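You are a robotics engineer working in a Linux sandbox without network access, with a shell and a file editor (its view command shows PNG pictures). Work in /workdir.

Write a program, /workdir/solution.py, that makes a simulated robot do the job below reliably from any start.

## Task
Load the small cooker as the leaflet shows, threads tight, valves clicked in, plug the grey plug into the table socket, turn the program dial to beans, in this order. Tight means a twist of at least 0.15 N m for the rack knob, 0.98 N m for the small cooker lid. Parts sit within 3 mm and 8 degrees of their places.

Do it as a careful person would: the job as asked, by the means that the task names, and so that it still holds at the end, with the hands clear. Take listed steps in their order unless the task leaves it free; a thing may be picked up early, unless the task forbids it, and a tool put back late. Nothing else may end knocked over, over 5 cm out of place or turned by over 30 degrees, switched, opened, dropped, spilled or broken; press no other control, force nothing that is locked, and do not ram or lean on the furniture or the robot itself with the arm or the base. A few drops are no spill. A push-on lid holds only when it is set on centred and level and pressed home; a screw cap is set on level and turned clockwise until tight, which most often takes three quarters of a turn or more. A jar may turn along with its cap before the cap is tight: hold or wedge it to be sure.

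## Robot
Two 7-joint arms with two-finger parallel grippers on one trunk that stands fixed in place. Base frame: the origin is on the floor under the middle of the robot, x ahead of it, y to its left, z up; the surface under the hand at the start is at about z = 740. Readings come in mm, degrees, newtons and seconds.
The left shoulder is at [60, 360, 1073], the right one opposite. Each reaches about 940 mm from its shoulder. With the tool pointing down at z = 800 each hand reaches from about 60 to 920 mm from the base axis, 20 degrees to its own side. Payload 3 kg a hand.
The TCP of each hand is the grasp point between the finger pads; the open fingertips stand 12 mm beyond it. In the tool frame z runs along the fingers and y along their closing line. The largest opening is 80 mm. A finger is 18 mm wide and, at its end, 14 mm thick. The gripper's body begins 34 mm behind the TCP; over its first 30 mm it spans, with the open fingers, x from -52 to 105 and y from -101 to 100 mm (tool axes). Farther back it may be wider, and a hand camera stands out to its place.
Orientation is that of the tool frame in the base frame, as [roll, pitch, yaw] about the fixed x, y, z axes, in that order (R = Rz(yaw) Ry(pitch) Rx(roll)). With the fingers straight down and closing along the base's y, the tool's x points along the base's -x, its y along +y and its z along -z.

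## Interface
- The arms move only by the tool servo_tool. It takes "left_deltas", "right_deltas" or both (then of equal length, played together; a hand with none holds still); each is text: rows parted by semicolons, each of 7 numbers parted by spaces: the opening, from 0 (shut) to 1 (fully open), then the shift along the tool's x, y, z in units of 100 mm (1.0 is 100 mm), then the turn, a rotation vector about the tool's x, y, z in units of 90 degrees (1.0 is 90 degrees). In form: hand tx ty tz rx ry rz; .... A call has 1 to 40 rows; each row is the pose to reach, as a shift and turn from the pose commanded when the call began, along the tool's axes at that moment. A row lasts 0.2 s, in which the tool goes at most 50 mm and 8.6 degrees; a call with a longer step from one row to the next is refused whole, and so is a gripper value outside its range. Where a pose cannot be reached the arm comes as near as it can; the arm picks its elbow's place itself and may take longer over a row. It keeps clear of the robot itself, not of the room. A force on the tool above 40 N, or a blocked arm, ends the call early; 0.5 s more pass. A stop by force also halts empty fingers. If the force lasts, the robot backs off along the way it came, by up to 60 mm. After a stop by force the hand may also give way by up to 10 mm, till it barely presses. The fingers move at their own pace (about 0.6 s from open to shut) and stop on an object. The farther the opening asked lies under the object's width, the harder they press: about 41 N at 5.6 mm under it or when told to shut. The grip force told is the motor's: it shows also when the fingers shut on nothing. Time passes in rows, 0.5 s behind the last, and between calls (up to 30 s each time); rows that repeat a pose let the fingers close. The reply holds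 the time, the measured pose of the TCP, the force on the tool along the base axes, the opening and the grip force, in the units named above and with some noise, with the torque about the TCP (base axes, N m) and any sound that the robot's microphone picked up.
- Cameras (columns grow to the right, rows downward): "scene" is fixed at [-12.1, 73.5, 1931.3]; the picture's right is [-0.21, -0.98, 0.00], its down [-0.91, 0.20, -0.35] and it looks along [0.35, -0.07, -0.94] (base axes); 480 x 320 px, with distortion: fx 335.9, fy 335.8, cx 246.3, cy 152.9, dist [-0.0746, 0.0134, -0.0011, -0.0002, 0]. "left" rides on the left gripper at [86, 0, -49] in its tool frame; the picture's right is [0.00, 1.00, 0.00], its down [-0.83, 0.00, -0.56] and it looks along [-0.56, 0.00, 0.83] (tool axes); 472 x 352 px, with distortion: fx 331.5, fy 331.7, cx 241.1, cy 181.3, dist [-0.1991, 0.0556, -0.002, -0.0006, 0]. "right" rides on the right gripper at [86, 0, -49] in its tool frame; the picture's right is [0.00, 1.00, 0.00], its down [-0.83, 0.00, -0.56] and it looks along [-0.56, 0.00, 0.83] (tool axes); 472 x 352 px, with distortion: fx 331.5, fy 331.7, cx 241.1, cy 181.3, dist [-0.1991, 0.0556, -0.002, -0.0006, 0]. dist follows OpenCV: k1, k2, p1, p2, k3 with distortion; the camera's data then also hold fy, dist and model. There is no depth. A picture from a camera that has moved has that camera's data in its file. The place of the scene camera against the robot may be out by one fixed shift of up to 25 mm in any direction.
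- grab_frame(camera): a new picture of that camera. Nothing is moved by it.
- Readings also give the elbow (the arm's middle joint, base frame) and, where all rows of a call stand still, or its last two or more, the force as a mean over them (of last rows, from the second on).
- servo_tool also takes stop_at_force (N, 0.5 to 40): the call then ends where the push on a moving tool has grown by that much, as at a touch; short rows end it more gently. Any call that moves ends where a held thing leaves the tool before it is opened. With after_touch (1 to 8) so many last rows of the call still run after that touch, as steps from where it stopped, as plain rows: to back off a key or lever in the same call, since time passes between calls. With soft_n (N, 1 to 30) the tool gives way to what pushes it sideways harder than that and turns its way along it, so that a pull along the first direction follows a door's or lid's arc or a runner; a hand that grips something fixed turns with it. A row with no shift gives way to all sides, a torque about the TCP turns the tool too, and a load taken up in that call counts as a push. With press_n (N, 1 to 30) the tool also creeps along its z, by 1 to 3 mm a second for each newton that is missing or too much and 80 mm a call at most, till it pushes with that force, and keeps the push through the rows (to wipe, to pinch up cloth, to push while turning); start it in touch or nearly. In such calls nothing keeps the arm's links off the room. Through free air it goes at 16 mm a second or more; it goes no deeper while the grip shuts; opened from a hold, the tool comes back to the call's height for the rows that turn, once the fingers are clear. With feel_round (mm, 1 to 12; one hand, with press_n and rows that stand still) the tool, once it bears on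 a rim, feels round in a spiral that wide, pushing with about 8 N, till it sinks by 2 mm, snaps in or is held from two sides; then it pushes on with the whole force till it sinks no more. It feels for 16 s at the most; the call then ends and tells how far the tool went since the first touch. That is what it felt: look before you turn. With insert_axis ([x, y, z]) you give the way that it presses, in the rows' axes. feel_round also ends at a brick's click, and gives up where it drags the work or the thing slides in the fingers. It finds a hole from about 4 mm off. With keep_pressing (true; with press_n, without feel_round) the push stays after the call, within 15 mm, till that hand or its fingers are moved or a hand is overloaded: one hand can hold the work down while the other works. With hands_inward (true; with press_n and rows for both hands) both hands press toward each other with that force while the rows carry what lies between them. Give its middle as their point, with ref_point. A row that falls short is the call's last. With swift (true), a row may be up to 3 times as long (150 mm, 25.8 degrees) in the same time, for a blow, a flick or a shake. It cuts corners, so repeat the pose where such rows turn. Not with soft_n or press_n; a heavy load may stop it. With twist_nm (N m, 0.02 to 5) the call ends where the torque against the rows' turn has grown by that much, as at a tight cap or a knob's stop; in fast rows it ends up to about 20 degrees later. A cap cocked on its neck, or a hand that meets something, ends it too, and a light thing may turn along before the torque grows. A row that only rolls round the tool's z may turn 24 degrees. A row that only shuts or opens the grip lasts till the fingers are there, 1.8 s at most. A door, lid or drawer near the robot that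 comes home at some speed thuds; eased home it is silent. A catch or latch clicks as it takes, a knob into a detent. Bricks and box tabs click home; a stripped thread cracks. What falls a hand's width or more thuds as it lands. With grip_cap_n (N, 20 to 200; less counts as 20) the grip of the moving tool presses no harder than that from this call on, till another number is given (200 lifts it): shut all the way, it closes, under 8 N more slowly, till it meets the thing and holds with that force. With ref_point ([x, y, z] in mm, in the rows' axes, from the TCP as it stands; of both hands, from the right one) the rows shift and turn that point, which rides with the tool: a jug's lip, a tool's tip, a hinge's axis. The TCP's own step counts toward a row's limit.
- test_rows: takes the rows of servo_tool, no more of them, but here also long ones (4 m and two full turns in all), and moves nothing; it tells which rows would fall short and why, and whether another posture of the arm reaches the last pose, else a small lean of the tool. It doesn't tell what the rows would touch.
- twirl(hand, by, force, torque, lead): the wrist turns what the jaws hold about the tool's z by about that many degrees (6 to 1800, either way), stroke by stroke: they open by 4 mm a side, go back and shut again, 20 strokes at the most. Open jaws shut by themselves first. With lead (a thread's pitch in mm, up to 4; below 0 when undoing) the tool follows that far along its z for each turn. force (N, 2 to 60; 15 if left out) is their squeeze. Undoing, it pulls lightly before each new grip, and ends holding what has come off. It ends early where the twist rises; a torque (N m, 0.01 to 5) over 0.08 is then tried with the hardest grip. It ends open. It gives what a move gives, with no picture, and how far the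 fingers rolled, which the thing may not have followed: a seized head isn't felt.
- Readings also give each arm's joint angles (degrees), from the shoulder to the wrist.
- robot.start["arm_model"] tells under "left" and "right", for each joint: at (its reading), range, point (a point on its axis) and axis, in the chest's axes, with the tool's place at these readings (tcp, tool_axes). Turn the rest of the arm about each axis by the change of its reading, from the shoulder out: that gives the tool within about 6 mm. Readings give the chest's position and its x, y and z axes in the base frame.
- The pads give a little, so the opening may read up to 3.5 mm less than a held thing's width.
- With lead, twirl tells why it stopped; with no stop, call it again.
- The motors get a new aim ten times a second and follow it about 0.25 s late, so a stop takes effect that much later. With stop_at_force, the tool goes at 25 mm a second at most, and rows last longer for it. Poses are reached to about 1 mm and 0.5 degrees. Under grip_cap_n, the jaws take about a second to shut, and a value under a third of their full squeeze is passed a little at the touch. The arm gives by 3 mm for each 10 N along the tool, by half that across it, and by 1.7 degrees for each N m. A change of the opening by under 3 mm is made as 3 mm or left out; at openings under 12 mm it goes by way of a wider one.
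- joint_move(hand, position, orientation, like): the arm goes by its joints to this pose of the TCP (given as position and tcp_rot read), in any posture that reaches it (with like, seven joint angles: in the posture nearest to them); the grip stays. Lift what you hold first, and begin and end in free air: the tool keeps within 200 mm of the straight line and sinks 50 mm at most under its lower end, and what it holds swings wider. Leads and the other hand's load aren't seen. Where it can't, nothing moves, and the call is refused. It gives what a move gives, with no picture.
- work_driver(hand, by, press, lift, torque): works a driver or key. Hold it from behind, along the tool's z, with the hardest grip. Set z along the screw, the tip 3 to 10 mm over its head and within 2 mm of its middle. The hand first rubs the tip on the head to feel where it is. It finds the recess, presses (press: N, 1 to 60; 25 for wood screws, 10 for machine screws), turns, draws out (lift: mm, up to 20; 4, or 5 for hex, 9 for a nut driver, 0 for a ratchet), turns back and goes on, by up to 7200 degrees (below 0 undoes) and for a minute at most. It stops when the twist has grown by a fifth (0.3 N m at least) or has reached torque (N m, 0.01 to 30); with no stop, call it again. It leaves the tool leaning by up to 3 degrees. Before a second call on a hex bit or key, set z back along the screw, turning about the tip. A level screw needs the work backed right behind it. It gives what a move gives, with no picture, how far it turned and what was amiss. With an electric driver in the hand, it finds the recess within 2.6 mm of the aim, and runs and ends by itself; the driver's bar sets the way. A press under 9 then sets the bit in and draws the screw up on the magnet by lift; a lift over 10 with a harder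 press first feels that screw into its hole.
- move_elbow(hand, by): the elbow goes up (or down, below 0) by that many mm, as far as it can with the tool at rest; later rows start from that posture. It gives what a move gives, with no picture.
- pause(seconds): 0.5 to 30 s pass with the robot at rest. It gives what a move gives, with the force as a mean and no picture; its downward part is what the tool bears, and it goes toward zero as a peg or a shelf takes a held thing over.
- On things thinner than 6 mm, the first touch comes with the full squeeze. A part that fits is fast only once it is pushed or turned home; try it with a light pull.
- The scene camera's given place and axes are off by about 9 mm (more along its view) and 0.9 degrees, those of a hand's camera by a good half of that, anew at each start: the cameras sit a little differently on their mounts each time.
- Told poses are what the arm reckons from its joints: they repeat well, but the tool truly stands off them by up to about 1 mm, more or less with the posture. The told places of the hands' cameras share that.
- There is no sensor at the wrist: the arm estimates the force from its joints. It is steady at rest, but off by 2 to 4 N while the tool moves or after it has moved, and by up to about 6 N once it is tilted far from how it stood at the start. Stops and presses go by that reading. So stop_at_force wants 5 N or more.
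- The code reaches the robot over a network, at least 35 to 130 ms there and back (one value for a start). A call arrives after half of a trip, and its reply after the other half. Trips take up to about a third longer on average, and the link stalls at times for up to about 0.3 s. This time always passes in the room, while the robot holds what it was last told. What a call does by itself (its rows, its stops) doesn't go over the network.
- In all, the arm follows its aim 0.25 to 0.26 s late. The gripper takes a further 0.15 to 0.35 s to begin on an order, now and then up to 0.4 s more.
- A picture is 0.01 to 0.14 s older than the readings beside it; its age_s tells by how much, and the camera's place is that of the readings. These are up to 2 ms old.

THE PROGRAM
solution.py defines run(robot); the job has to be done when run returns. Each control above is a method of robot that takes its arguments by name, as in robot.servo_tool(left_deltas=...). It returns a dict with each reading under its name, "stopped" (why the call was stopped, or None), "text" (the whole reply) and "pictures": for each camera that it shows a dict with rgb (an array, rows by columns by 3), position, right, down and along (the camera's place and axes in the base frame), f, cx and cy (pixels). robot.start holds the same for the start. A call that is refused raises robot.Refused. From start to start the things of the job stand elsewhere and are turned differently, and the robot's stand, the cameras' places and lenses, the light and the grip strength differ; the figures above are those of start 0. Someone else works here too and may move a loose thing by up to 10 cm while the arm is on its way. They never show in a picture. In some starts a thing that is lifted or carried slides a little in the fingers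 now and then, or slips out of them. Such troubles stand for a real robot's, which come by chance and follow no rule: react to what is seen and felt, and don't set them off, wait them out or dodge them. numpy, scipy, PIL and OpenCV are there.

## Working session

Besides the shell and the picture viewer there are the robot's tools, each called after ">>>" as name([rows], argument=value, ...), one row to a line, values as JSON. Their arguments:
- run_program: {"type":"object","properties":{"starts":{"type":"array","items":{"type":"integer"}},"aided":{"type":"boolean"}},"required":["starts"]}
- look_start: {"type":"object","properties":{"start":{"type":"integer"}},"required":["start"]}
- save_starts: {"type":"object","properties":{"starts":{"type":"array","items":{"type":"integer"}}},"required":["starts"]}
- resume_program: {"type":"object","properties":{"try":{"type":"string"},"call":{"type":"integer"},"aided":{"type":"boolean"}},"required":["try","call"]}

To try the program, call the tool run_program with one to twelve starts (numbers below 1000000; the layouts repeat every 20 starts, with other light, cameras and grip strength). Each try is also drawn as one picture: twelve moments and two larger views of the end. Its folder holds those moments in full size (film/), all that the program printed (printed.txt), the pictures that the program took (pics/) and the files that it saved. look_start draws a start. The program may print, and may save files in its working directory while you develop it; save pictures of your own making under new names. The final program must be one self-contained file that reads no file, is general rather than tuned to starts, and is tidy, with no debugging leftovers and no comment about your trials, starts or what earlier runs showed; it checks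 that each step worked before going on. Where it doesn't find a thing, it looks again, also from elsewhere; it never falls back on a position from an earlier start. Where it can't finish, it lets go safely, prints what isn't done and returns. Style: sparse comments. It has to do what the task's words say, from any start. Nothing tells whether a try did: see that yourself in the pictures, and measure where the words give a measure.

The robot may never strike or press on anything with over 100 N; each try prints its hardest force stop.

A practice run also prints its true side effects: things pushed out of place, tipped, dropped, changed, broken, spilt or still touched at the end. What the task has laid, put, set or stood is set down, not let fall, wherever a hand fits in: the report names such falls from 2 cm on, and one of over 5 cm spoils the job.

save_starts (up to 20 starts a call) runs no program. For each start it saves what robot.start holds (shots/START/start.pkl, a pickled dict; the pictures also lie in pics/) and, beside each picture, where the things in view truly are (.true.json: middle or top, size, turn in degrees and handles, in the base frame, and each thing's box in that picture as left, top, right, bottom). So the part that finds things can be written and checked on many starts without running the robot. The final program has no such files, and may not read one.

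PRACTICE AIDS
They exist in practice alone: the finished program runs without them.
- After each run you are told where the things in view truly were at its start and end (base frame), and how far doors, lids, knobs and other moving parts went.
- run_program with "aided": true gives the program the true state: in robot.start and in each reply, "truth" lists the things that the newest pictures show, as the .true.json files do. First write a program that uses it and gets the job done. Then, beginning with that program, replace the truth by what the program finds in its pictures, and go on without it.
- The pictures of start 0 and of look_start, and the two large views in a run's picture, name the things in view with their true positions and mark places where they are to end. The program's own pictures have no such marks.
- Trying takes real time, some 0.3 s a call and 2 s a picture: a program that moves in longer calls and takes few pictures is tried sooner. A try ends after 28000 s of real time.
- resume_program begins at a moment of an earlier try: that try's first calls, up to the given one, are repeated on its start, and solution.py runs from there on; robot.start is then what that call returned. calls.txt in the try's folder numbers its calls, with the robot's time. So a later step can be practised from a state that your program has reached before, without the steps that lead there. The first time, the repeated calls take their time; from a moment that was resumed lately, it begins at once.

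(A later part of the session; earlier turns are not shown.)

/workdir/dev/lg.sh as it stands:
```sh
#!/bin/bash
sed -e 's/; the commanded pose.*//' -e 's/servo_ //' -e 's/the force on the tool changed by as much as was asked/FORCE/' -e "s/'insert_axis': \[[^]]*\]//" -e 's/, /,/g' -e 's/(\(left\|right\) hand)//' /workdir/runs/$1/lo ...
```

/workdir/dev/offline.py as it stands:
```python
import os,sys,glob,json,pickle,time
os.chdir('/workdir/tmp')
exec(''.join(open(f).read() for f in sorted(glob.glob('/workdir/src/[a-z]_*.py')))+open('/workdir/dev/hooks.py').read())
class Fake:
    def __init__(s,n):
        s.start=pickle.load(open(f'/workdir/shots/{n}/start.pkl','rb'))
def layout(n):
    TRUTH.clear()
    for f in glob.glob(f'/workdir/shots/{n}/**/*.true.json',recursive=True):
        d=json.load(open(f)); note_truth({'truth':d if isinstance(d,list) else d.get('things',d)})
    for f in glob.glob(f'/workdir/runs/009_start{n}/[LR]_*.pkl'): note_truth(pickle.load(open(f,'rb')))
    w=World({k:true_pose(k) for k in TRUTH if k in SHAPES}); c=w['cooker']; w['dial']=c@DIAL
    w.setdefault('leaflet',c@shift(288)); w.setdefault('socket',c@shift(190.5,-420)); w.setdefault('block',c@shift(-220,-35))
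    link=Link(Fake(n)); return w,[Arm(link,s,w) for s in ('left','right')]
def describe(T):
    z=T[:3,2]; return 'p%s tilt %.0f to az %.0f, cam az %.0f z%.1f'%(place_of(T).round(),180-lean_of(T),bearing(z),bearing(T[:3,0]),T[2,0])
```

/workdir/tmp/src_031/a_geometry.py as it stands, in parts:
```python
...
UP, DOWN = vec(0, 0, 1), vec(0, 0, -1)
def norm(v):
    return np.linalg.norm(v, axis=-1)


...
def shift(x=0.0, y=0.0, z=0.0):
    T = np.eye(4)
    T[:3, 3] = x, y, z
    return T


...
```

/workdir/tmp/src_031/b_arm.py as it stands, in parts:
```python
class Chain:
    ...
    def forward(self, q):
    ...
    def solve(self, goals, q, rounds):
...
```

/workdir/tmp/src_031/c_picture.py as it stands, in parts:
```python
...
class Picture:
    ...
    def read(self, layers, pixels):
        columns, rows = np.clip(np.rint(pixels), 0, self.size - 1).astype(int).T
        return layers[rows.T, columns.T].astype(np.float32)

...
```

```bash
cd /workdir; dev/lg.sh 040_start1220 200 | grep -vE "^#|look" | head -50
```

```text
STEP survey real 0 cpu 1
STEP float valve real 0 cpu 1
FAILURE resumed
   REFIT cooker True rate 0.62 share 0.54 moved [-0.1 -0.6  0. ] at [490.1  25.4 740. ] err [ 0.1 -0.6  0. ] yaw 0.2/0 tilt 0.0/0
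SEARCH float valve [545.6  66.8 983.8]
   LOCATE float valve 0.46 at [812.4 316.7 763.6] yaw 0
   LOCATE float valve 0.59 at [824.8 306.6 746.5] err [ 4.5 -3.2 -5.5] yaw 149.1/158 tilt 90.0/180
   PROPPED 0.60 lean 88
STUDY float valve True mid [814.7 312.7 746.5] lean 90 axis 149 true [810.0,316.0,752.0] 158.0 180
PLAN float valve left 10.8 [806.6 318.8 756.8] [551.  339.9 756.8] 50
   REFIT float valve False rate 0.07 share 1.00 moved [0. 0. 0.] at [824.8 306.6 746.5] err [ 4.5 -3.2 -5.5] yaw 149.1/158 tilt 90.0/180
   LOCATE float valve 0.10 at [830.4 324.1 746.5] err [ 9.5  2.9 -5.5] yaw -154.3/158 tilt 90.0/180
SEARCH float valve [814.7 312.7 746.5]
   LOCATE float valve 0.44 at [810.5 315.6 763.6] err [ 0.5 -0.4 -0.4] yaw -88.3/158 tilt 180.0/180
   LOCATE float valve 0.59 at [825.3 307.  746.5] err [ 4.8 -3.2 -5.5] yaw 151.0/158 tilt 90.0/180
   PROPPED 0.63 lean 88
STUDY float valve True mid [815.  312.7 746.5] lean 90 axis 151 true [810.0,316.0,752.0] 158.0 180
   REFIT float valve False rate 0.07 share 1.00 moved [0. 0. 0.] at [550.1 318.3 746. ] err [ 0.1 -5.7 -6. ] yaw 90.0/97 tilt 90.0/180
   LOCATE float valve 0.12 at [546.9 322.1 746.5] err [-1.  -2.1 -5.5] yaw 79.8/97 tilt 90.0/180
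SEARCH float valve [549.5 330.2 747.5]
   LOCATE float valve 0.49 at [549.6 335.4 763.6] err [-0.4 -0.6 -0.4] yaw -106.7/97 tilt 180.0/180
   LOCATE float valve 0.47 at [549.2 335.6 763.6] err [-0.8 -0.4 -0.4] yaw -108.6/97 tilt 180.0/180
   PROPPED 0.52 lean 176
STUDY float valve True mid [549.2 335.6 751.8] lean 180 axis -109 true [550.0,336.0,752.0] 97.0 180
PLAN float valve left 2.5 [548.9 330.6 756.5] [640.  391.7 758.3] 30
   REFIT float valve True rate 0.67 share 1.00 moved [0.1 0.5 0. ] at [549.3 336.1 763.6] err [-0.7  0.1 -0.4] yaw -108.6/97 tilt 180.0/180
   REFIT float valve False rate -0.00 share 1.00 moved [0. 0. 0.] at [640.  400.9 757. ] err [ 0.  -4.5  4.1] yaw -90.0/176 tilt 119.8/91
   LOCATE float valve 0.42 at [639.3 405.6 746.5] err [-0.6 -1.4 -0.5] yaw -89.5/176 tilt 90.0/91
SEARCH float valve [639.8 391.4 752.6]
   LOCATE float valve 0.63 at [638.7 405.6 746.5] err [-0.4 -1.4 -0.5] yaw -85.9/176 tilt 90.0/91
   LOCATE float valve 0.64 at [638.2 405.7 746.5] err [-1.1 -1.2 -0.5] yaw -86.5/176 tilt 90.0/91
   PROPPED 0.72 lean 93
STUDY float valve True mid [638.9 394.  746.5] lean 90 axis -87 true [640.0,395.0,747.0] 176.0 91
PLAN float valve left 10.5 [639.5 383.8 755.8] [547.8  75.3 998. ] 25
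   REFIT float valve True rate 0.78 share 1.00 moved [0.9 0.5 0. ] at [639.1 406.3 746.5] err [-0.7 -0.7 -0.5] yaw -89.1/176 tilt 90.0/91
   REFIT float valve False rate 0.06 share 0.51 moved [0. 0. 0.] at [545.5  66.3 972. ] err [-0.5  0.3 -7. ] yaw -89.8/-113 tilt 0.0/0
   REFIT float valve True rate 0.56 share 0.73 moved [ 0.  -1.   6.8] at [545.5  65.3 978.8] err [-0.5 -0.7 -0.2] yaw -86.7/-113 tilt 0.0/0
   REFIT float valve True rate 0.73 share 0.67 moved [ 0.6 -0.8  0.9] at [546.1  65.5 972.9] err [ 0.1 -0.5  0.9] yaw -90.3/-113 tilt 0.0/0
STEP drip cup real 336 cpu 18
PLAN drip cup right 21.0 [307.  118.9 781.5] [553.2 -92.8 895.5] 40
   REFIT drip cup True rate 0.71 share 1.00 moved [-0.   0.2  0. ] at [307. 119. 740.] err [0. 0. 0.] yaw 116.6/-65 tilt 0.0/0
   REFIT drip cup True rate 0.73 share 0.79 moved [-0.4  1.2  0.6] at [552.8 -91.5 854.6] err [-0.2  0.5 -0.4] yaw 28.0/28 tilt 0.0/0
STEP spoon real 410 cpu 21
PLAN spoon right 18.4 [ 410.3 -494.   756. ] [422.  151.7 929.6] 20
   REFIT spoon True rate 0.85 share 1.00 moved [-0.6 -0.1  0. ] at [ 513.7 -508.8  746.7] err [ 0.5 -1.1 -0.3] yaw 172.1/172 tilt 90.0/90
FAILURE there is no way to carry the spoon
   REFIT spoon True rate 0.87 share 1.00 moved [0.1 0.3 0. ] at [ 513.9 -507.7  746.7] err [ 0.5 -0.5 -0.3] yaw 173.1/173 tilt 90.0/90
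   REFIT cooker True rate 0.58 share 0.54 moved [ 0.2 -0.3  0. ] at [490.3  25.  740. ] err [ 0.3 -1.   0. ] yaw 0.4/0 tilt 0.0/0
PLAN spoon right 13.3 [ 426.5 -497.1  756.1] [ 367.  -300.   756.1] 35
   REFIT spoon True rate 0.89 share 1.00 moved [-1.1 -0.6  0. ] at [ 512.7 -508.3  746.7] err [-0.6 -1.  -0.3] yaw 173.0/173 tilt 90.0/90
```

```bash
cd /workdir; dev/lg.sh 040_start1220 230 | sed -n '/STEP spoon/,$p' > tmp/l.txt; wc -l tmp/l.txt; head -75 tmp/l.txt | sed 's/ F\[[^]]*\] M\[[^]]*\]//' | cut -c1-190; grep -vE "^#|look|REFIT" tmp/l.txt | cut -c1-120 | head -70
```

```text
754 tmp/l.txt
STEP spoon real 410 cpu 21
PLAN spoon right 18.4 [ 410.3 -494.   756. ] [422.  151.7 929.6] 20
#157 t896 r  p[520.6,-133.1,1190.8] r[-179.7,-40.2,117.9] gap 35.7 q[10,-4,2,110,38,88,68] 
#158 t899 joint_ r  p[380.2,-488.6,1190.6] r[179.8,19.9,172.0] gap 35.7 q[-71,-63,30,148,41,78,-49] 
#160 t902 r  p[370.3,-489.1,868.0] r[-179.6,20.0,172.2] gap 35.7 q[-80,-24,76,167,97,21,-87] 
#161 t903 r  p[369.2,-488.5,869.1] r[179.9,20.2,171.5] gap 35.7 q[-79,-24,75,168,97,21,-86] 
   look 162_spoon r
   REFIT spoon True rate 0.85 share 1.00 moved [-0.6 -0.1  0. ] at [ 513.7 -508.8  746.7] err [ 0.5 -1.1 -0.3] yaw 172.1/172 tilt 90.0/90
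#163 t905 r  p[398.7,-492.4,785.4] r[179.9,20.2,172.1] gap 35.7 q[-119,-38,116,156,120,32,-102] 
#164 t908 r {'stop_at_force': 9} p[409.2,-494.4,756.4] r[-179.9,19.5,172.6] gap 35.7 q[-123,-45,122,153,124,36,-102] 
#165 t909 r {'grip_cap_n': 200} p[409.2,-494.4,756.4] r[-179.9,19.6,172.6] gap 17.1 q[-123,-45,122,153,124,36,-102] 
#166 t911 r  p[409.0,-494.1,816.0] r[-179.9,19.6,172.6] gap 17.1 q[-115,-31,110,157,110,27,-97] 
#167 test r (row 29: the arm would meet the other arm; short by 30.0 mm and 0.0 degrees; another posture of the arm reaches the last pose)
#168 test r (row 31: the arm would meet the other arm; short by 30.0 mm and 0.0 degrees; another posture of the arm reaches the last pose)
#169 test r (row 32: the arm would meet the other arm; short by 27.0 mm and 0.0 degrees; another posture of the arm reaches the last pose)
#171 t915 r  p[408.5,-494.9,1190.5] r[-179.9,19.6,172.4] gap 17.1 q[-72,-58,33,144,42,75,-48] 
#172 t920 joint_ r  p[421.4,152.5,1189.9] r[179.6,-70.2,-61.4] gap 17.1 q[72,44,0,51,-60,128,-66] 
#173 test r (row 5: the arm would meet the other arm; short by 30.0 mm and 0.0 degrees; another posture of the arm reaches the last pose)
#174 test r (row 5: the arm would meet the other arm; short by 24.0 mm and 0.0 degrees; another posture of the arm reaches the last pose)
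#175 test r (row 5: the arm would meet the other arm; short by 30.0 mm and 0.0 degrees; another posture of the arm reaches the last pose)
#176 test r (row 5: the arm would meet the other arm; short by 30.0 mm and 0.0 degrees; another posture of the arm reaches the last pose)
#177 t922 joint_ r  p[500.3,-44.0,1190.3] r[180.0,-70.4,-61.8] gap 17.1 q[73,11,-18,102,-58,105,-60] 
#178 test r (row 9: the arm would meet the other arm; short by 30.0 mm and 0.0 degrees; another posture of the arm reaches the last pose)
#179 test r (row 10: the arm would meet the other arm; short by 30.0 mm and 0.0 degrees; another posture of the arm reaches the last pose)
#180 test r (row 7: the arm would meet the other arm; short by 4.0 mm and 0.0 degrees; another posture of the arm reaches the last pose)
#181 t924 joint_ r  p[500.2,-44.0,1189.6] r[180.0,0.0,-61.9] gap 17.1 q[61,-4,-24,106,-2,78,-81] 
#182 test r (row 11: the arm would meet the other arm; short by 30.0 mm and 0.0 degrees; another posture of the arm reaches the last pose)
#183 test r (row 12: the arm would meet the other arm; short by 30.0 mm and 0.0 degrees; another posture of the arm reaches the last pose)
#184 test r (row 13: the arm would meet the other arm; short by 30.0 mm and 0.0 degrees; another posture of the arm reaches the last pose)
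#185 test r (row 14: the arm would meet the other arm; short by 30.0 mm and 0.0 degrees; another posture of the arm reaches the last pose)
#186 test r (row 11: the arm would meet the other arm; short by 30.0 mm and 0.0 degrees; another posture of the arm reaches the last pose)
#187 test r (row 12: the arm would meet the other arm; short by 30.0 mm and 0.0 degrees; another posture of the arm reaches the last pose)
#188 test r (row 13: the arm would meet the other arm; short by 30.0 mm and 0.0 degrees; another posture of the arm reaches the last pose)
#189 test r (row 14: the arm would meet the other arm; short by 30.0 mm and 0.0 degrees; another posture of the arm reaches the last pose)
FAILURE there is no way to carry the spoon
#190 t926 r  p[500.1,-43.7,1189.7] r[180.0,-0.1,-61.9] gap 17.1 q[61,-4,-24,106,-2,78,-81] 
#192 t934 r  p[409.6,-494.5,816.1] r[180.0,19.9,172.5] gap 17.1 q[114,-16,-134,168,17,-20,-33] 
#193 t937 r {'stop_at_force': 20} p[408.5,-494.2,771.6] r[-179.7,19.2,172.6] gap 17.1 q[123,-28,-144,164,22,-28,-40] 
#194 t939 r {'stop_at_force': 7} p[409.2,-494.1,756.6] r[-180.0,19.7,173.0] gap 17.1 q[123,-33,-145,163,21,-31,-42] stopped in row 6 : FORCE
#195 t940 r  p[409.3,-494.2,757.5] r[-180.0,19.8,173.0] gap 17.1 q[123,-32,-145,163,21,-31,-42] 
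#196 t941 r  p[409.3,-494.2,757.5] r[-180.0,19.8,173.0] gap 31.1 q[123,-32,-145,163,21,-31,-42] 
#197 t943 r  p[369.1,-489.6,870.6] r[-180.0,19.8,173.0] gap 31.1 q[29,-12,-41,173,56,-7,-63] 
   look 198_spoon r
   REFIT spoon True rate 0.87 share 1.00 moved [0.1 0.3 0. ] at [ 513.9 -507.7  746.7] err [ 0.5 -0.5 -0.3] yaw 173.1/173 tilt 90.0/90
#200 t946 r  p[411.2,-532.0,870.8] r[-179.9,-0.1,172.9] gap 79.4 q[-34,-3,8,158,0,25,-19] 
#202 t950 r  p[524.1,-101.4,1132.6] r[-180.0,-4.0,-86.8] gap 79.4 q[1,-4,28,114,-2,72,-63] 
   look 203_spoon r
#205 t955 r  p[400.7,-600.7,1149.2] r[179.9,0.2,144.9] gap 79.4 q[-42,-26,6,133,3,72,-2] 
#207 t958 l  p[403.1,125.3,1129.4] r[179.9,-4.0,143.2] gap 79.8 q[-18,-33,44,132,21,78,-22] 
   look 208_spoon l
   REFIT cooker True rate 0.58 share 0.54 moved [ 0.2 -0.3  0. ] at [490.3  25.  740. ] err [ 0.3 -1.   0. ] yaw 0.4/0 tilt 0.0/0
PLAN spoon right 13.3 [ 426.5 -497.1  756.1] [ 367.  -300.   756.1] 35
#210 t963 l  p[399.6,600.4,1149.5] r[179.9,-0.3,-144.8] gap 79.8 q[-51,-26,14,133,6,73,-6] 
#212 t966 r  p[493.5,-505.0,853.8] r[-180.0,-35.3,173.1] gap 35.7 q[-29,25,13,118,-11,73,-2] 
#213 t967 r  p[494.7,-504.6,854.2] r[-179.7,-34.8,173.0] gap 35.7 q[-29,24,13,119,-11,73,-2] 
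   look 214_spoon r
   REFIT spoon True rate 0.89 share 1.00 moved [-1.1 -0.6  0. ] at [ 512.7 -508.3  746.7] err [-0.6 -1.  -0.3] yaw 173.0/173 tilt 90.0/90
#215 t969 r  p[444.0,-500.1,783.3] r[180.0,-35.1,173.1] gap 35.7 q[-31,28,13,128,-14,61,0] 
#216 t972 r {'stop_at_force': 9} p[425.9,-497.0,755.8] r[180.0,-35.1,173.1] gap 35.7 q[-31,30,12,130,-15,56,1] 
#217 t973 r {'grip_cap_n': 200} p[425.9,-497.0,755.8] r[180.0,-35.1,173.1] gap 17.1 q[-31,30,12,130,-15,56,1] 
#218 t975 r  p[425.0,-496.9,815.9] r[-180.0,-35.2,173.1] gap 17.1 q[-31,21,13,133,-12,62,-2] 
#220 t978 r  p[367.1,-300.0,790.5] r[180.0,-34.8,179.9] gap 17.1 q[-19,18,26,147,-4,51,12] 
#221 t980 r {'stop_at_force': 20} p[367.6,-300.3,771.4] r[180.0,-34.8,179.8] gap 17.1 q[-18,22,24,146,-6,49,13] 
#222 t982 r {'stop_at_force': 7} p[366.4,-299.5,755.7] r[179.7,-35.2,-179.5] gap 17.1 q[-18,25,23,145,-8,47,13] stopped in row 5 : FORCE
#223 t983 r  p[366.8,-299.6,757.4] r[179.7,-35.2,-179.5] gap 17.1 q[-18,24,23,145,-8,48,13] 
#224 t985 r  p[366.8,-299.6,757.4] r[-179.8,-35.5,-179.8] gap 31.1 q[-17,24,23,145,-8,48,14] 
#225 t986 r  p[435.9,-299.9,855.8] r[-179.8,-35.2,-179.8] gap 31.1 q[-18,16,26,135,-2,66,10] 
   look 226_spoon r
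   REFIT spoon True rate 0.90 share 1.00 moved [-0.6 -0.2  0. ] at [ 454.  -300.2  747.2] err [-1.  -1.6  0. ] yaw -179.7/180 tilt 90.1/90
PLAN spoon left 17.5 [ 348.9 -300.7  756.3] [421.9 151.2 929.6] 28
#228 t990 r  p[398.9,-600.4,1149.3] r[179.9,-0.2,144.8] gap 31.1 q[-40,-26,4,133,2,73,-2] 
#230 t992 l  p[399.8,599.6,1190.2] r[179.9,-0.3,-144.8] gap 36.0 q[-51,-27,13,127,6,79,-5] 
#231 t997 joint_ l  p[379.7,-300.8,1189.9] r[179.7,28.0,-179.8] gap 36.0 q[67,28,5,67,-30,78,76] 
#232 test l (row 7: the arm would meet the other arm; short by 21.0 mm and 0.0 degrees; another posture of the arm reaches the last pose)
#233 test l (row 7: the arm would meet the other arm; short by 32.0 mm and 0.0 degrees; another posture of the arm reaches the last pose)
STEP spoon real 410 cpu 21
PLAN spoon right 18.4 [ 410.3 -494.   756. ] [422.  151.7 929.6] 20
FAILURE there is no way to carry the spoon
PLAN spoon right 13.3 [ 426.5 -497.1  756.1] [ 367.  -300.   756.1] 35
PLAN spoon left 17.5 [ 348.9 -300.7  756.3] [421.9 151.2 929.6] 28
TAKE FAILED
PLAN spoon left 26.0 [ 348.9 -300.7  756.3] [421.9 151.2 929.6] 35
TAKE FAILED
PLAN spoon right 13.4 [ 365.9 -300.6  756.5] [ 367.  -300.   756.1] 35
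PLAN spoon right 13.4 [ 366.  -301.   756.6] [ 367.  -300.   756.1] 35
PLAN spoon right 13.4 [ 366.4 -300.   755.9] [ 367.  -300.   756.1] 35
PLAN spoon right 13.4 [ 365.7 -300.6  756.3] [ 367.  -300.   756.1] 35
PLAN spoon right 13.4 [ 366.4 -301.2  755.9] [ 367.  -300.   756.1] 35
PLAN spoon right 13.3 [ 367.5 -300.8  756.1] [ 367.  -300.   756.1] 35
PLAN spoon right 13.4 [ 366.1 -300.6  755.9] [ 367.  -300.   756.1] 35
PLAN spoon right 13.4 [ 366.  -300.7  756. ] [ 367.  -300.   756.1] 35
PLAN spoon right 13.4 [ 366.8 -302.3  756.8] [ 367.  -300.   756.1] 35
FAILURE the spoon could not be picked up
PLAN spoon right 13.4 [ 366.2 -300.7  756.4] [ 367.  -300.   756.1] 35
PLAN spoon right 13.3 [ 366.8 -301.   756. ] [ 367.  -300.   756.1] 35
PLAN spoon right 13.4 [ 366.2 -301.1  756.3] [ 367.  -300.   756.1] 35
PLAN spoon right 13.4 [ 366.5 -301.2  755.8] [ 367.  -300.   756.1] 35
FAILURE the spoon slipped in the hand
SEARCH spoon [ 369.6 -300.1  762.7]
   LOCATE spoon 0.91 at [ 455.9 -301.   746.7] err [-0.1 -0.8 -0.3] yaw 179.9/180 tilt 90.0/90
   LOCATE spoon 0.92 at [ 456.2 -300.7  746.7] err [ 0.2 -0.5 -0.3] yaw 179.9/180 tilt 90.0/90
STUDY spoon True mid [ 371.6 -300.5  746.7] lean 90 axis 180 true [371.0,-300.0,747.0] -90.0 90
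PLAN spoon right 13.3 [ 368.2 -300.5  756.1] [ 367.  -300.   756.1] 35
PLAN spoon right 13.3 [ 366.6 -301.   756.2] [ 367.  -300.   756.1] 35
PLAN spoon right 13.4 [ 365.6 -301.2  756.1] [ 367.  -300.   756.1] 35
PLAN spoon right 13.3 [ 367.1 -300.   756. ] [ 367.  -300.   756.1] 35
PLAN spoon right 13.4 [ 366.4 -301.7  756. ] [ 367.  -300.   756.1] 35
PLAN spoon right 13.4 [ 366.3 -300.6  756.8] [ 367.  -300.   756.1] 35
PLAN spoon right 13.4 [ 365.7 -300.5  755.4] [ 367.  -300.   756.1] 35
PLAN spoon right 13.3 [ 368.  -301.5  756. ] [ 367.  -300.   756.1] 35
PLAN spoon right 13.4 [ 366.5 -300.5  756.1] [ 367.  -300.   756.1] 35
PLAN spoon right 13.4 [ 366.7 -301.1  756.1] [ 367.  -300.   756.1] 35
PLAN spoon right 13.4 [ 367.  -301.9  756.1] [ 367.  -300.   756.1] 35
PLAN spoon right 13.4 [ 366.2 -301.   755.6] [ 367.  -300.   756.1] 35
FAILURE the spoon could not be picked up
PLAN spoon right 13.4 [ 366.2 -300.8  756.1] [ 367.  -300.   756.1] 35
PLAN spoon right 13.4 [ 366.9 -301.4  755.9] [ 367.  -300.   756.1] 35
PLAN spoon right 13.3 [ 367.3 -300.8  756.2] [ 367.  -300.   756.1] 35
PLAN spoon right 13.4 [ 366.3 -301.5  755.7] [ 367.  -300.   756.1] 35
PLAN spoon right 13.4 [ 366.3 -300.4  755.6] [ 367.  -300.   756.1] 35
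PLAN spoon right 13.3 [ 367.1 -300.8  755.6] [ 367.  -300.   756.1] 35
PLAN spoon right 13.4 [ 366.3 -300.6  756.1] [ 367.  -300.   756.1] 35
PLAN spoon right 13.4 [ 366.5 -301.1  755.6] [ 367.  -300.   756.1] 35
PLAN spoon right 13.3 [ 366.7 -301.2  755.4] [ 367.  -300.   756.1] 35
PLAN spoon right 13.4 [ 366.1 -300.6  756. ] [ 367.  -300.   756.1] 35
PLAN spoon right 13.3 [ 365.9 -301.   756. ] [ 367.  -300.   756.1] 35
PLAN spoon right 13.4 [ 366.8 -302.   755.5] [ 367.  -300.   756.1] 35
FAILURE the spoon could not be picked up
```

```bash
cd /workdir; export OMP_NUM_THREADS=1 OPENBLAS_NUM_THREADS=1; grep -c "meet the other arm" runs/0[2]*/log.txt | grep -v ":0" | sed 's/runs.//; s/.log.txt//' | tr '\n' ' '; echo; grep -h " test " runs/02[3-9]*/log.txt | sed 's/.*row [0-9]*: //; s/;.*//' | sort | uniq -c | sort -rn | head; cat > dev/t65.py <<'E'
exec(open('/workdir/dev/offline.py').read())
import re
w, arms = layout(0)
def skeleton(arm, q):
    tcp, R, pts, ax = arm.chain.forward(np.array([q], float)); p = pts[0]; z = R[0][:, 2]
    return dict(base=(p[1] - UP * 330, p[1]), upper=(p[1], p[3]), fore=(p[3], p[5]), wrist=(p[5], tcp[0] - z * 317), hand=(tcp[0] - z * 317, tcp[0] - z * 60)), p, ax[0], tcp[0]
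def dist(a, b):
    f = np.linspace(0, 1, 15)[:, None]; return norm((a[0] + (a[1] - a[0]) * f)[:, None] - (b[0] + (b[1] - b[0]) * f)).min()
def closest(qa, qb):
    A, B = skeleton(arms[0], qa)[0], skeleton(arms[1], qb)[0]
    return sorted((round(dist(A[i], B[j])), i, j) for i in A for j in B)[:3]
if __name__ == '__main__':
    print(skeleton(arms[0], [-51,-26,14,133,6,73,-6]))
    def pose(p, r): T = shift(*p); T[:3, :3] = Rotation.from_euler('xyz', r, degrees=True).as_matrix(); return T
    q = np.array([[72,44,0,51,-60,128,-66.]])
    for z in range(1190, 920, -40):
        q = arms[1].chain.solve(pose((421,152,z), (179.6,-70.2,-61.4)), q, 10)[0]; print(z, closest([-51,-26,14,133,6,73,-6], q[0]), skeleton(arms[1], q[0])[1][5])
    q = np.array([[67,28,5,67,-30,78,76.]])
    for x, z in [(380,1190),(293,1190),(293,1100),(293,1050),(293,1000),(293,950),(293,900),(293,862)]:
        q = arms[0].chain.solve(pose((x,-301,z), (180,28,180)), q, 10)[0]; print(z, closest(q[0], [-40,-26,4,133,2,73,-2]), skeleton(arms[0], q[0])[1][5])
    out = []
    for f in sorted(glob.glob('/workdir/runs/02[2-9]*/log.txt')):
        last = {}; best = None
        for l in open(f, errors='ignore'):
            m = re.match(r'#(\d+) t\d+ \S+ ([lr]) .* q(\[.*?\])', l)
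            if m:
                last[m.group(2)] = eval(m.group(3))
                if len(last) == 2:
                    p = [arms[i].chain.forward(np.array([last[s]], float))[2][0][5] for i, s in enumerate('lr')]
                    if p[0][1] < -60 or p[1][1] > 60:
                        c = closest(last['l'], last['r'])[0]
                        if best is None or c < best[0]: best = c, m.group(1), m.group(2)
        if best: out.append((best, f.split('/')[-2]))
    for o in sorted(out)[:14]: print(o)
E
python dev/t65.py
```

```text
020_start59:4 020_start60:19 021_start74:19 021_start75:106 025_start95:3 025_start98:2 
     18 joint 7 at its end (1 is at the shoulder)
     16 joint 5, 6 at its end (1 is at the shoulder)
      5 the arm would meet the other arm
      3 the arm is stretched
      2 joint 4 at its end (1 is at the shoulder)
      2 joint 2, 7 at its end (1 is at the shoulder)
      1 joint 2, 4 at its end (1 is at the shoulder)
      1 joint 1, 5 at its end (1 is at the shoulder)
({'base': (array([ 59.9, 360.1, 743.2]), array([  59.9,  360.1, 1073.2])), 'upper': (array([  59.9,  360.1, 1073.2]), array([  33.5,  295.9, 1392.3])), 'fore': (array([  33.5,  295.9, 1392.3]), array([ 337.4,  541.8, 1354.6])), 'wrist': (array([ 337.4,  541.8, 1354.6]), array([ 405.9,  598.8, 1463.6])), 'hand': (array([ 405.9,  598.8, 1463.6]), array([ 402.9,  598.4, 1206.7]))}, array([[  59.9,  360.1, 1073.2],
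       [  59.9,  360.1, 1073.2],
       [ -27.3,  252.4, 1357.2],
       [  33.5,  295.9, 1392.3],
       [ 337.4,  541.8, 1354.6],
       [ 337.4,  541.8, 1354.6],
       [ 403.3,  598.4, 1246.7]]), array([[ 0. ,  0. , -1. ],
       [-0.8,  0.6,  0. ],
       [ 0.3,  0.3, -0.9],
       [-0.6,  0.8,  0.1],
       [-0.7, -0.6,  0.3],
       [-0.6,  0.8,  0. ],
       [ 0. ,  0. ,  1. ]]), array([ 402.2,  598.3, 1146.7]))
1190 [(93, 'fore', 'hand'), (93, 'fore', 'wrist'), (150, 'wrist', 'hand')] [ 263.9  275.1 1293.8]
1150 [(125, 'fore', 'hand'), (125, 'fore', 'wrist'), (170, 'wrist', 'hand')] [ 268.4  274.5 1261. ]
1110 [(161, 'fore', 'hand'), (161, 'fore', 'wrist'), (195, 'wrist', 'hand')] [ 272.7  274.5 1226.6]
1070 [(199, 'fore', 'hand'), (199, 'fore', 'wrist'), (223, 'hand', 'hand')] [ 276.6  274.7 1191.2]
1030 [(226, 'upper', 'wrist'), (231, 'base', 'wrist'), (231, 'hand', 'hand')] [ 280.2  275.1 1155. ]
990 [(224, 'base', 'wrist'), (224, 'upper', 'wrist'), (228, 'base', 'hand')] [ 283.4  275.5 1118.1]
950 [(223, 'base', 'wrist'), (223, 'upper', 'wrist'), (227, 'base', 'hand')] [ 286.4  276.1 1080.7]
1190 [(161, 'hand', 'fore'), (167, 'wrist', 'fore'), (228, 'fore', 'fore')] [ 264.1 -215.6 1362.9]
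1190 [(110, 'hand', 'fore'), (122, 'wrist', 'fore'), (151, 'hand', 'upper')] [ 187.3 -213.3 1368.2]
1100 [(89, 'hand', 'fore'), (89, 'wrist', 'fore'), (128, 'hand', 'upper')] [ 194.9 -212.7 1282.2]
1050 [(104, 'hand', 'fore'), (104, 'wrist', 'fore'), (122, 'hand', 'upper')] [ 199.2 -213.1 1234.6]
1000 [(117, 'hand', 'upper'), (117, 'wrist', 'upper'), (137, 'hand', 'fore')] [ 203.5 -213.4 1186.9]
950 [(113, 'hand', 'upper'), (113, 'wrist', 'upper'), (159, 'hand', 'base')] [ 207.9 -214.1 1139.3]
900 [(108, 'hand', 'upper'), (108, 'wrist', 'upper'), (138, 'hand', 'base')] [ 212.2 -215.  1091.5]
862 [(106, 'hand', 'upper'), (106, 'wrist', 'upper'), (122, 'hand', 'base')] [ 215.3 -215.8 1055.2]
(((113, 'fore', 'hand'), '333', 'r'), '024_start93')
(((115, 'hand', 'base'), '452', 'l'), '022_start81')
(((116, 'hand', 'base'), '248', 'l'), '025_start95')
(((132, 'fore', 'hand'), '728', 'r'), '026_start4')
(((136, 'base', 'hand'), '535', 'r'), '029_start16')
(((141, 'hand', 'base'), '587', 'l'), '026_start1')
(((158, 'hand', 'base'), '448', 'l'), '022_start83')
(((171, 'base', 'hand'), '322', 'r'), '025_start86')
(((172, 'hand', 'upper'), '446', 'l'), '024_start92')
(((175, 'hand', 'base'), '222', 'l'), '025_start101')
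(((178, 'hand', 'base'), '284', 'l'), '024_start89')
(((188, 'base', 'hand'), '415', 'r'), '025_start87')
(((194, 'base', 'hand'), '355', 'r'), '022_start84')
(((200, 'fore', 'hand'), '399', 'r'), '025_start90')
```

```bash
cd /workdir; dev/lg.sh 040_start1220 230 | sed 's/ F\[[^]]*\] M\[[^]]*\]//' | grep -E "^#(1[0-5][0-9]) .* l " | tail -4; for r in 025_start95 025_start98 020_start59 020_start60 021_start74 021_start75; do echo == $r; dev/lg.sh $r 230 | sed 's/ F\[[^]]*\] M\[[^]]*\]//' | grep -E -B3 -m1 "meet the other" | cut -c1-170; done
```

```text
#134 t846 l {'press_n': 22} p[546.5,57.9,1007.5] r[179.9,-0.2,0.4] gap 0.0 q[2,9,30,118,-6,54,-144] heard: snap
#135 t848 l  p[546.0,58.4,1068.4] r[179.7,0.1,0.3] gap 0.0 q[2,5,31,114,-3,62,-146] 
#138 t855 l  p[401.3,600.0,1151.9] r[180.0,0.3,-145.4] gap 0.0 q[-52,-27,14,133,7,73,-6] 
#139 t856 l  p[399.7,599.3,1150.8] r[180.0,0.3,-144.9] gap 0.0 q[-52,-27,14,133,7,73,-6] 
== 025_start95
   REFIT steam valve True rate 0.86 share 1.00 moved [-0.2 -0.3  1.4] at [596.  -60.6 974.8] err [-1.  -1.6  0.8] yaw -90.4/118 tilt 0.0/0
STEP float valve real 1002 cpu 84
PLAN float valve left 12.2 [ 306.2 -137.9  755.8] [601.9  22.4 997.4] 35
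#241 test l (row 26: the arm would meet the other arm; short by 27.0 mm and 0.0 degrees; another posture of the arm reaches the last pose)
== 025_start98
#399 t862 r {'stop_at_force': 8} p[474.5,102.4,929.0] r[179.5,-62.0,-61.5] gap 17.1 q[-71,-75,108,84,10,84,-75] stopped in row 14 : FORCE
#400 t863 r  p[474.5,102.4,929.0] r[179.5,-62.0,-61.5] gap 31.2 q[-71,-75,108,84,10,84,-75] 
#401 t865 r  p[428.9,187.8,980.5] r[179.6,-62.0,-61.6] gap 31.2 q[-77,-91,87,56,31,108,-83] 
#402 test r (row 1: the arm would meet the other arm; short by 10.0 mm and 0.0 degrees; another posture of the arm reaches the last pose)
== 020_start59
   REFIT float valve True rate 0.76 share 1.00 moved [ 1.5 -5.4  0. ] at [ 527.5 -242.5  746.2] err [-2.   1.7 -0.8] yaw 164.8/174 tilt 90.1/91
TAKE FAILED
PLAN float valve left 17.2 [ 506.3 -236.7  755.5] [650.8  73.  997.8] 28
#298 test l (row 8: the arm would meet the other arm; short by 45.0 mm and 0.0 degrees; no clear posture reaches the last pose from here; it does with the tool tu
== 020_start60
STEP spoon real 1339 cpu 101
PLAN spoon right 19.7 [ 408.2 -492.2  756. ] [420.  153.5 929.6] 20
#357 t839 r  p[520.4,-130.6,1190.1] r[179.6,-40.2,118.5] gap 35.6 q[42,-5,-29,111,36,86,69] stops so far: 1
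#358 test r (row 28: the arm would meet the other arm; short by 44.0 mm and 12.0 degrees; another posture of the arm reaches the last pose)
== 021_start74
STEP steam valve real 639 cpu 114
PLAN steam valve left 3.5 [188.5 -11.8 763. ] [700. 401. 761.] 57
#464 t685 r  p[400.5,-599.8,1150.4] r[179.8,0.1,145.1] gap 79.6 q[-36,-26,1,133,1,72,-1] 
#465 test l (row 19: the arm would meet the other arm; short by 16.0 mm and 3.0 degrees; another posture of the arm reaches the last pose)
== 021_start75
#53 t100 l  p[402.5,600.7,1149.6] r[-180.0,0.2,-145.2] gap 79.9 q[-34,-25,-1,133,-1,72,0] 
#54 t100 l  p[400.3,599.9,1150.6] r[179.9,0.2,-145.3] gap 79.9 q[-34,-26,-1,133,-1,72,0] 
#56 t102 r  p[400.0,-600.1,1189.8] r[179.8,0.0,145.0] gap 50.0 q[-16,-27,-16,128,-7,79,6] 
#57 test r (row 31: the arm would meet the other arm; short by 63.0 mm and 15.0 degrees; another posture of the arm reaches the last pose)
```

```bash
cd /workdir; ls; ls src dev; wc -l src/*.py; cat dev/build.sh
```

```text
__pycache__
dev
pics
runs
shots
solution.py
src
start0
tmp
truth_all.txt
dev:
build.sh
crop.py
drop.py
e1.py
e2.py
e3.py
e4.py
e5.py
e6.py
e7.py
e8.py
ed.py
ends.py
fit0.py
hooks.py
inject.py
inject2.py
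inject3.py
kin.py
kin2.py
lastpics.py
lg.sh
lib0.py
lib1.py
mkresume.py
mont.py
offline.py
ov.py
p1.py
s1.py
spoonhead.py
spoontest.py
t1.py
t10.py
t11.py
t12.py
t13.py
t14.py
t15.py
t16.py
t2.py
t20.py
t21.py
t22.py
t3.py
t30.py
t31.py
t32.py
t33.py
t34.py
t35.py
t36.py
t37.py
t38.py
t39.py
t4.py
t40.py
t41.py
t42.py
t43.py
t44.py
t45.py
t46.py
t47.py
t48.py
t49.py
t5.py
t50.py
t51.py
t52.py
t53.py
t54.py
t55.py
t56.py
t6.py
t60.py
t61.py
t62.py
t63.py
t64.py
t65.py
t7.py
t8.py
t9.py
tail.py
tr.py
v1.py
v10.py
v2.py
v3.py
v4.py
v5.py
v6.py
v7.py
v8.py
v9.py
vis0.py
vlib.py
x1.py
x2.py
x3.py

src:
a_geometry.py
b_arm.py
c_models.py
c_picture.py
c_sight.py
c_watch.py
d_plan.py
e_job.py
   268 src/a_geometry.py
   342 src/b_arm.py
   146 src/c_models.py
   195 src/c_picture.py
   183 src/c_sight.py
   263 src/c_watch.py
   215 src/d_plan.py
   591 src/e_job.py
  2203 total
#!/bin/bash
cd /workdir; cat src/[a-z]_*.py "$@" > solution.py; python -m py_compile solution.py && wc -l solution.py
```

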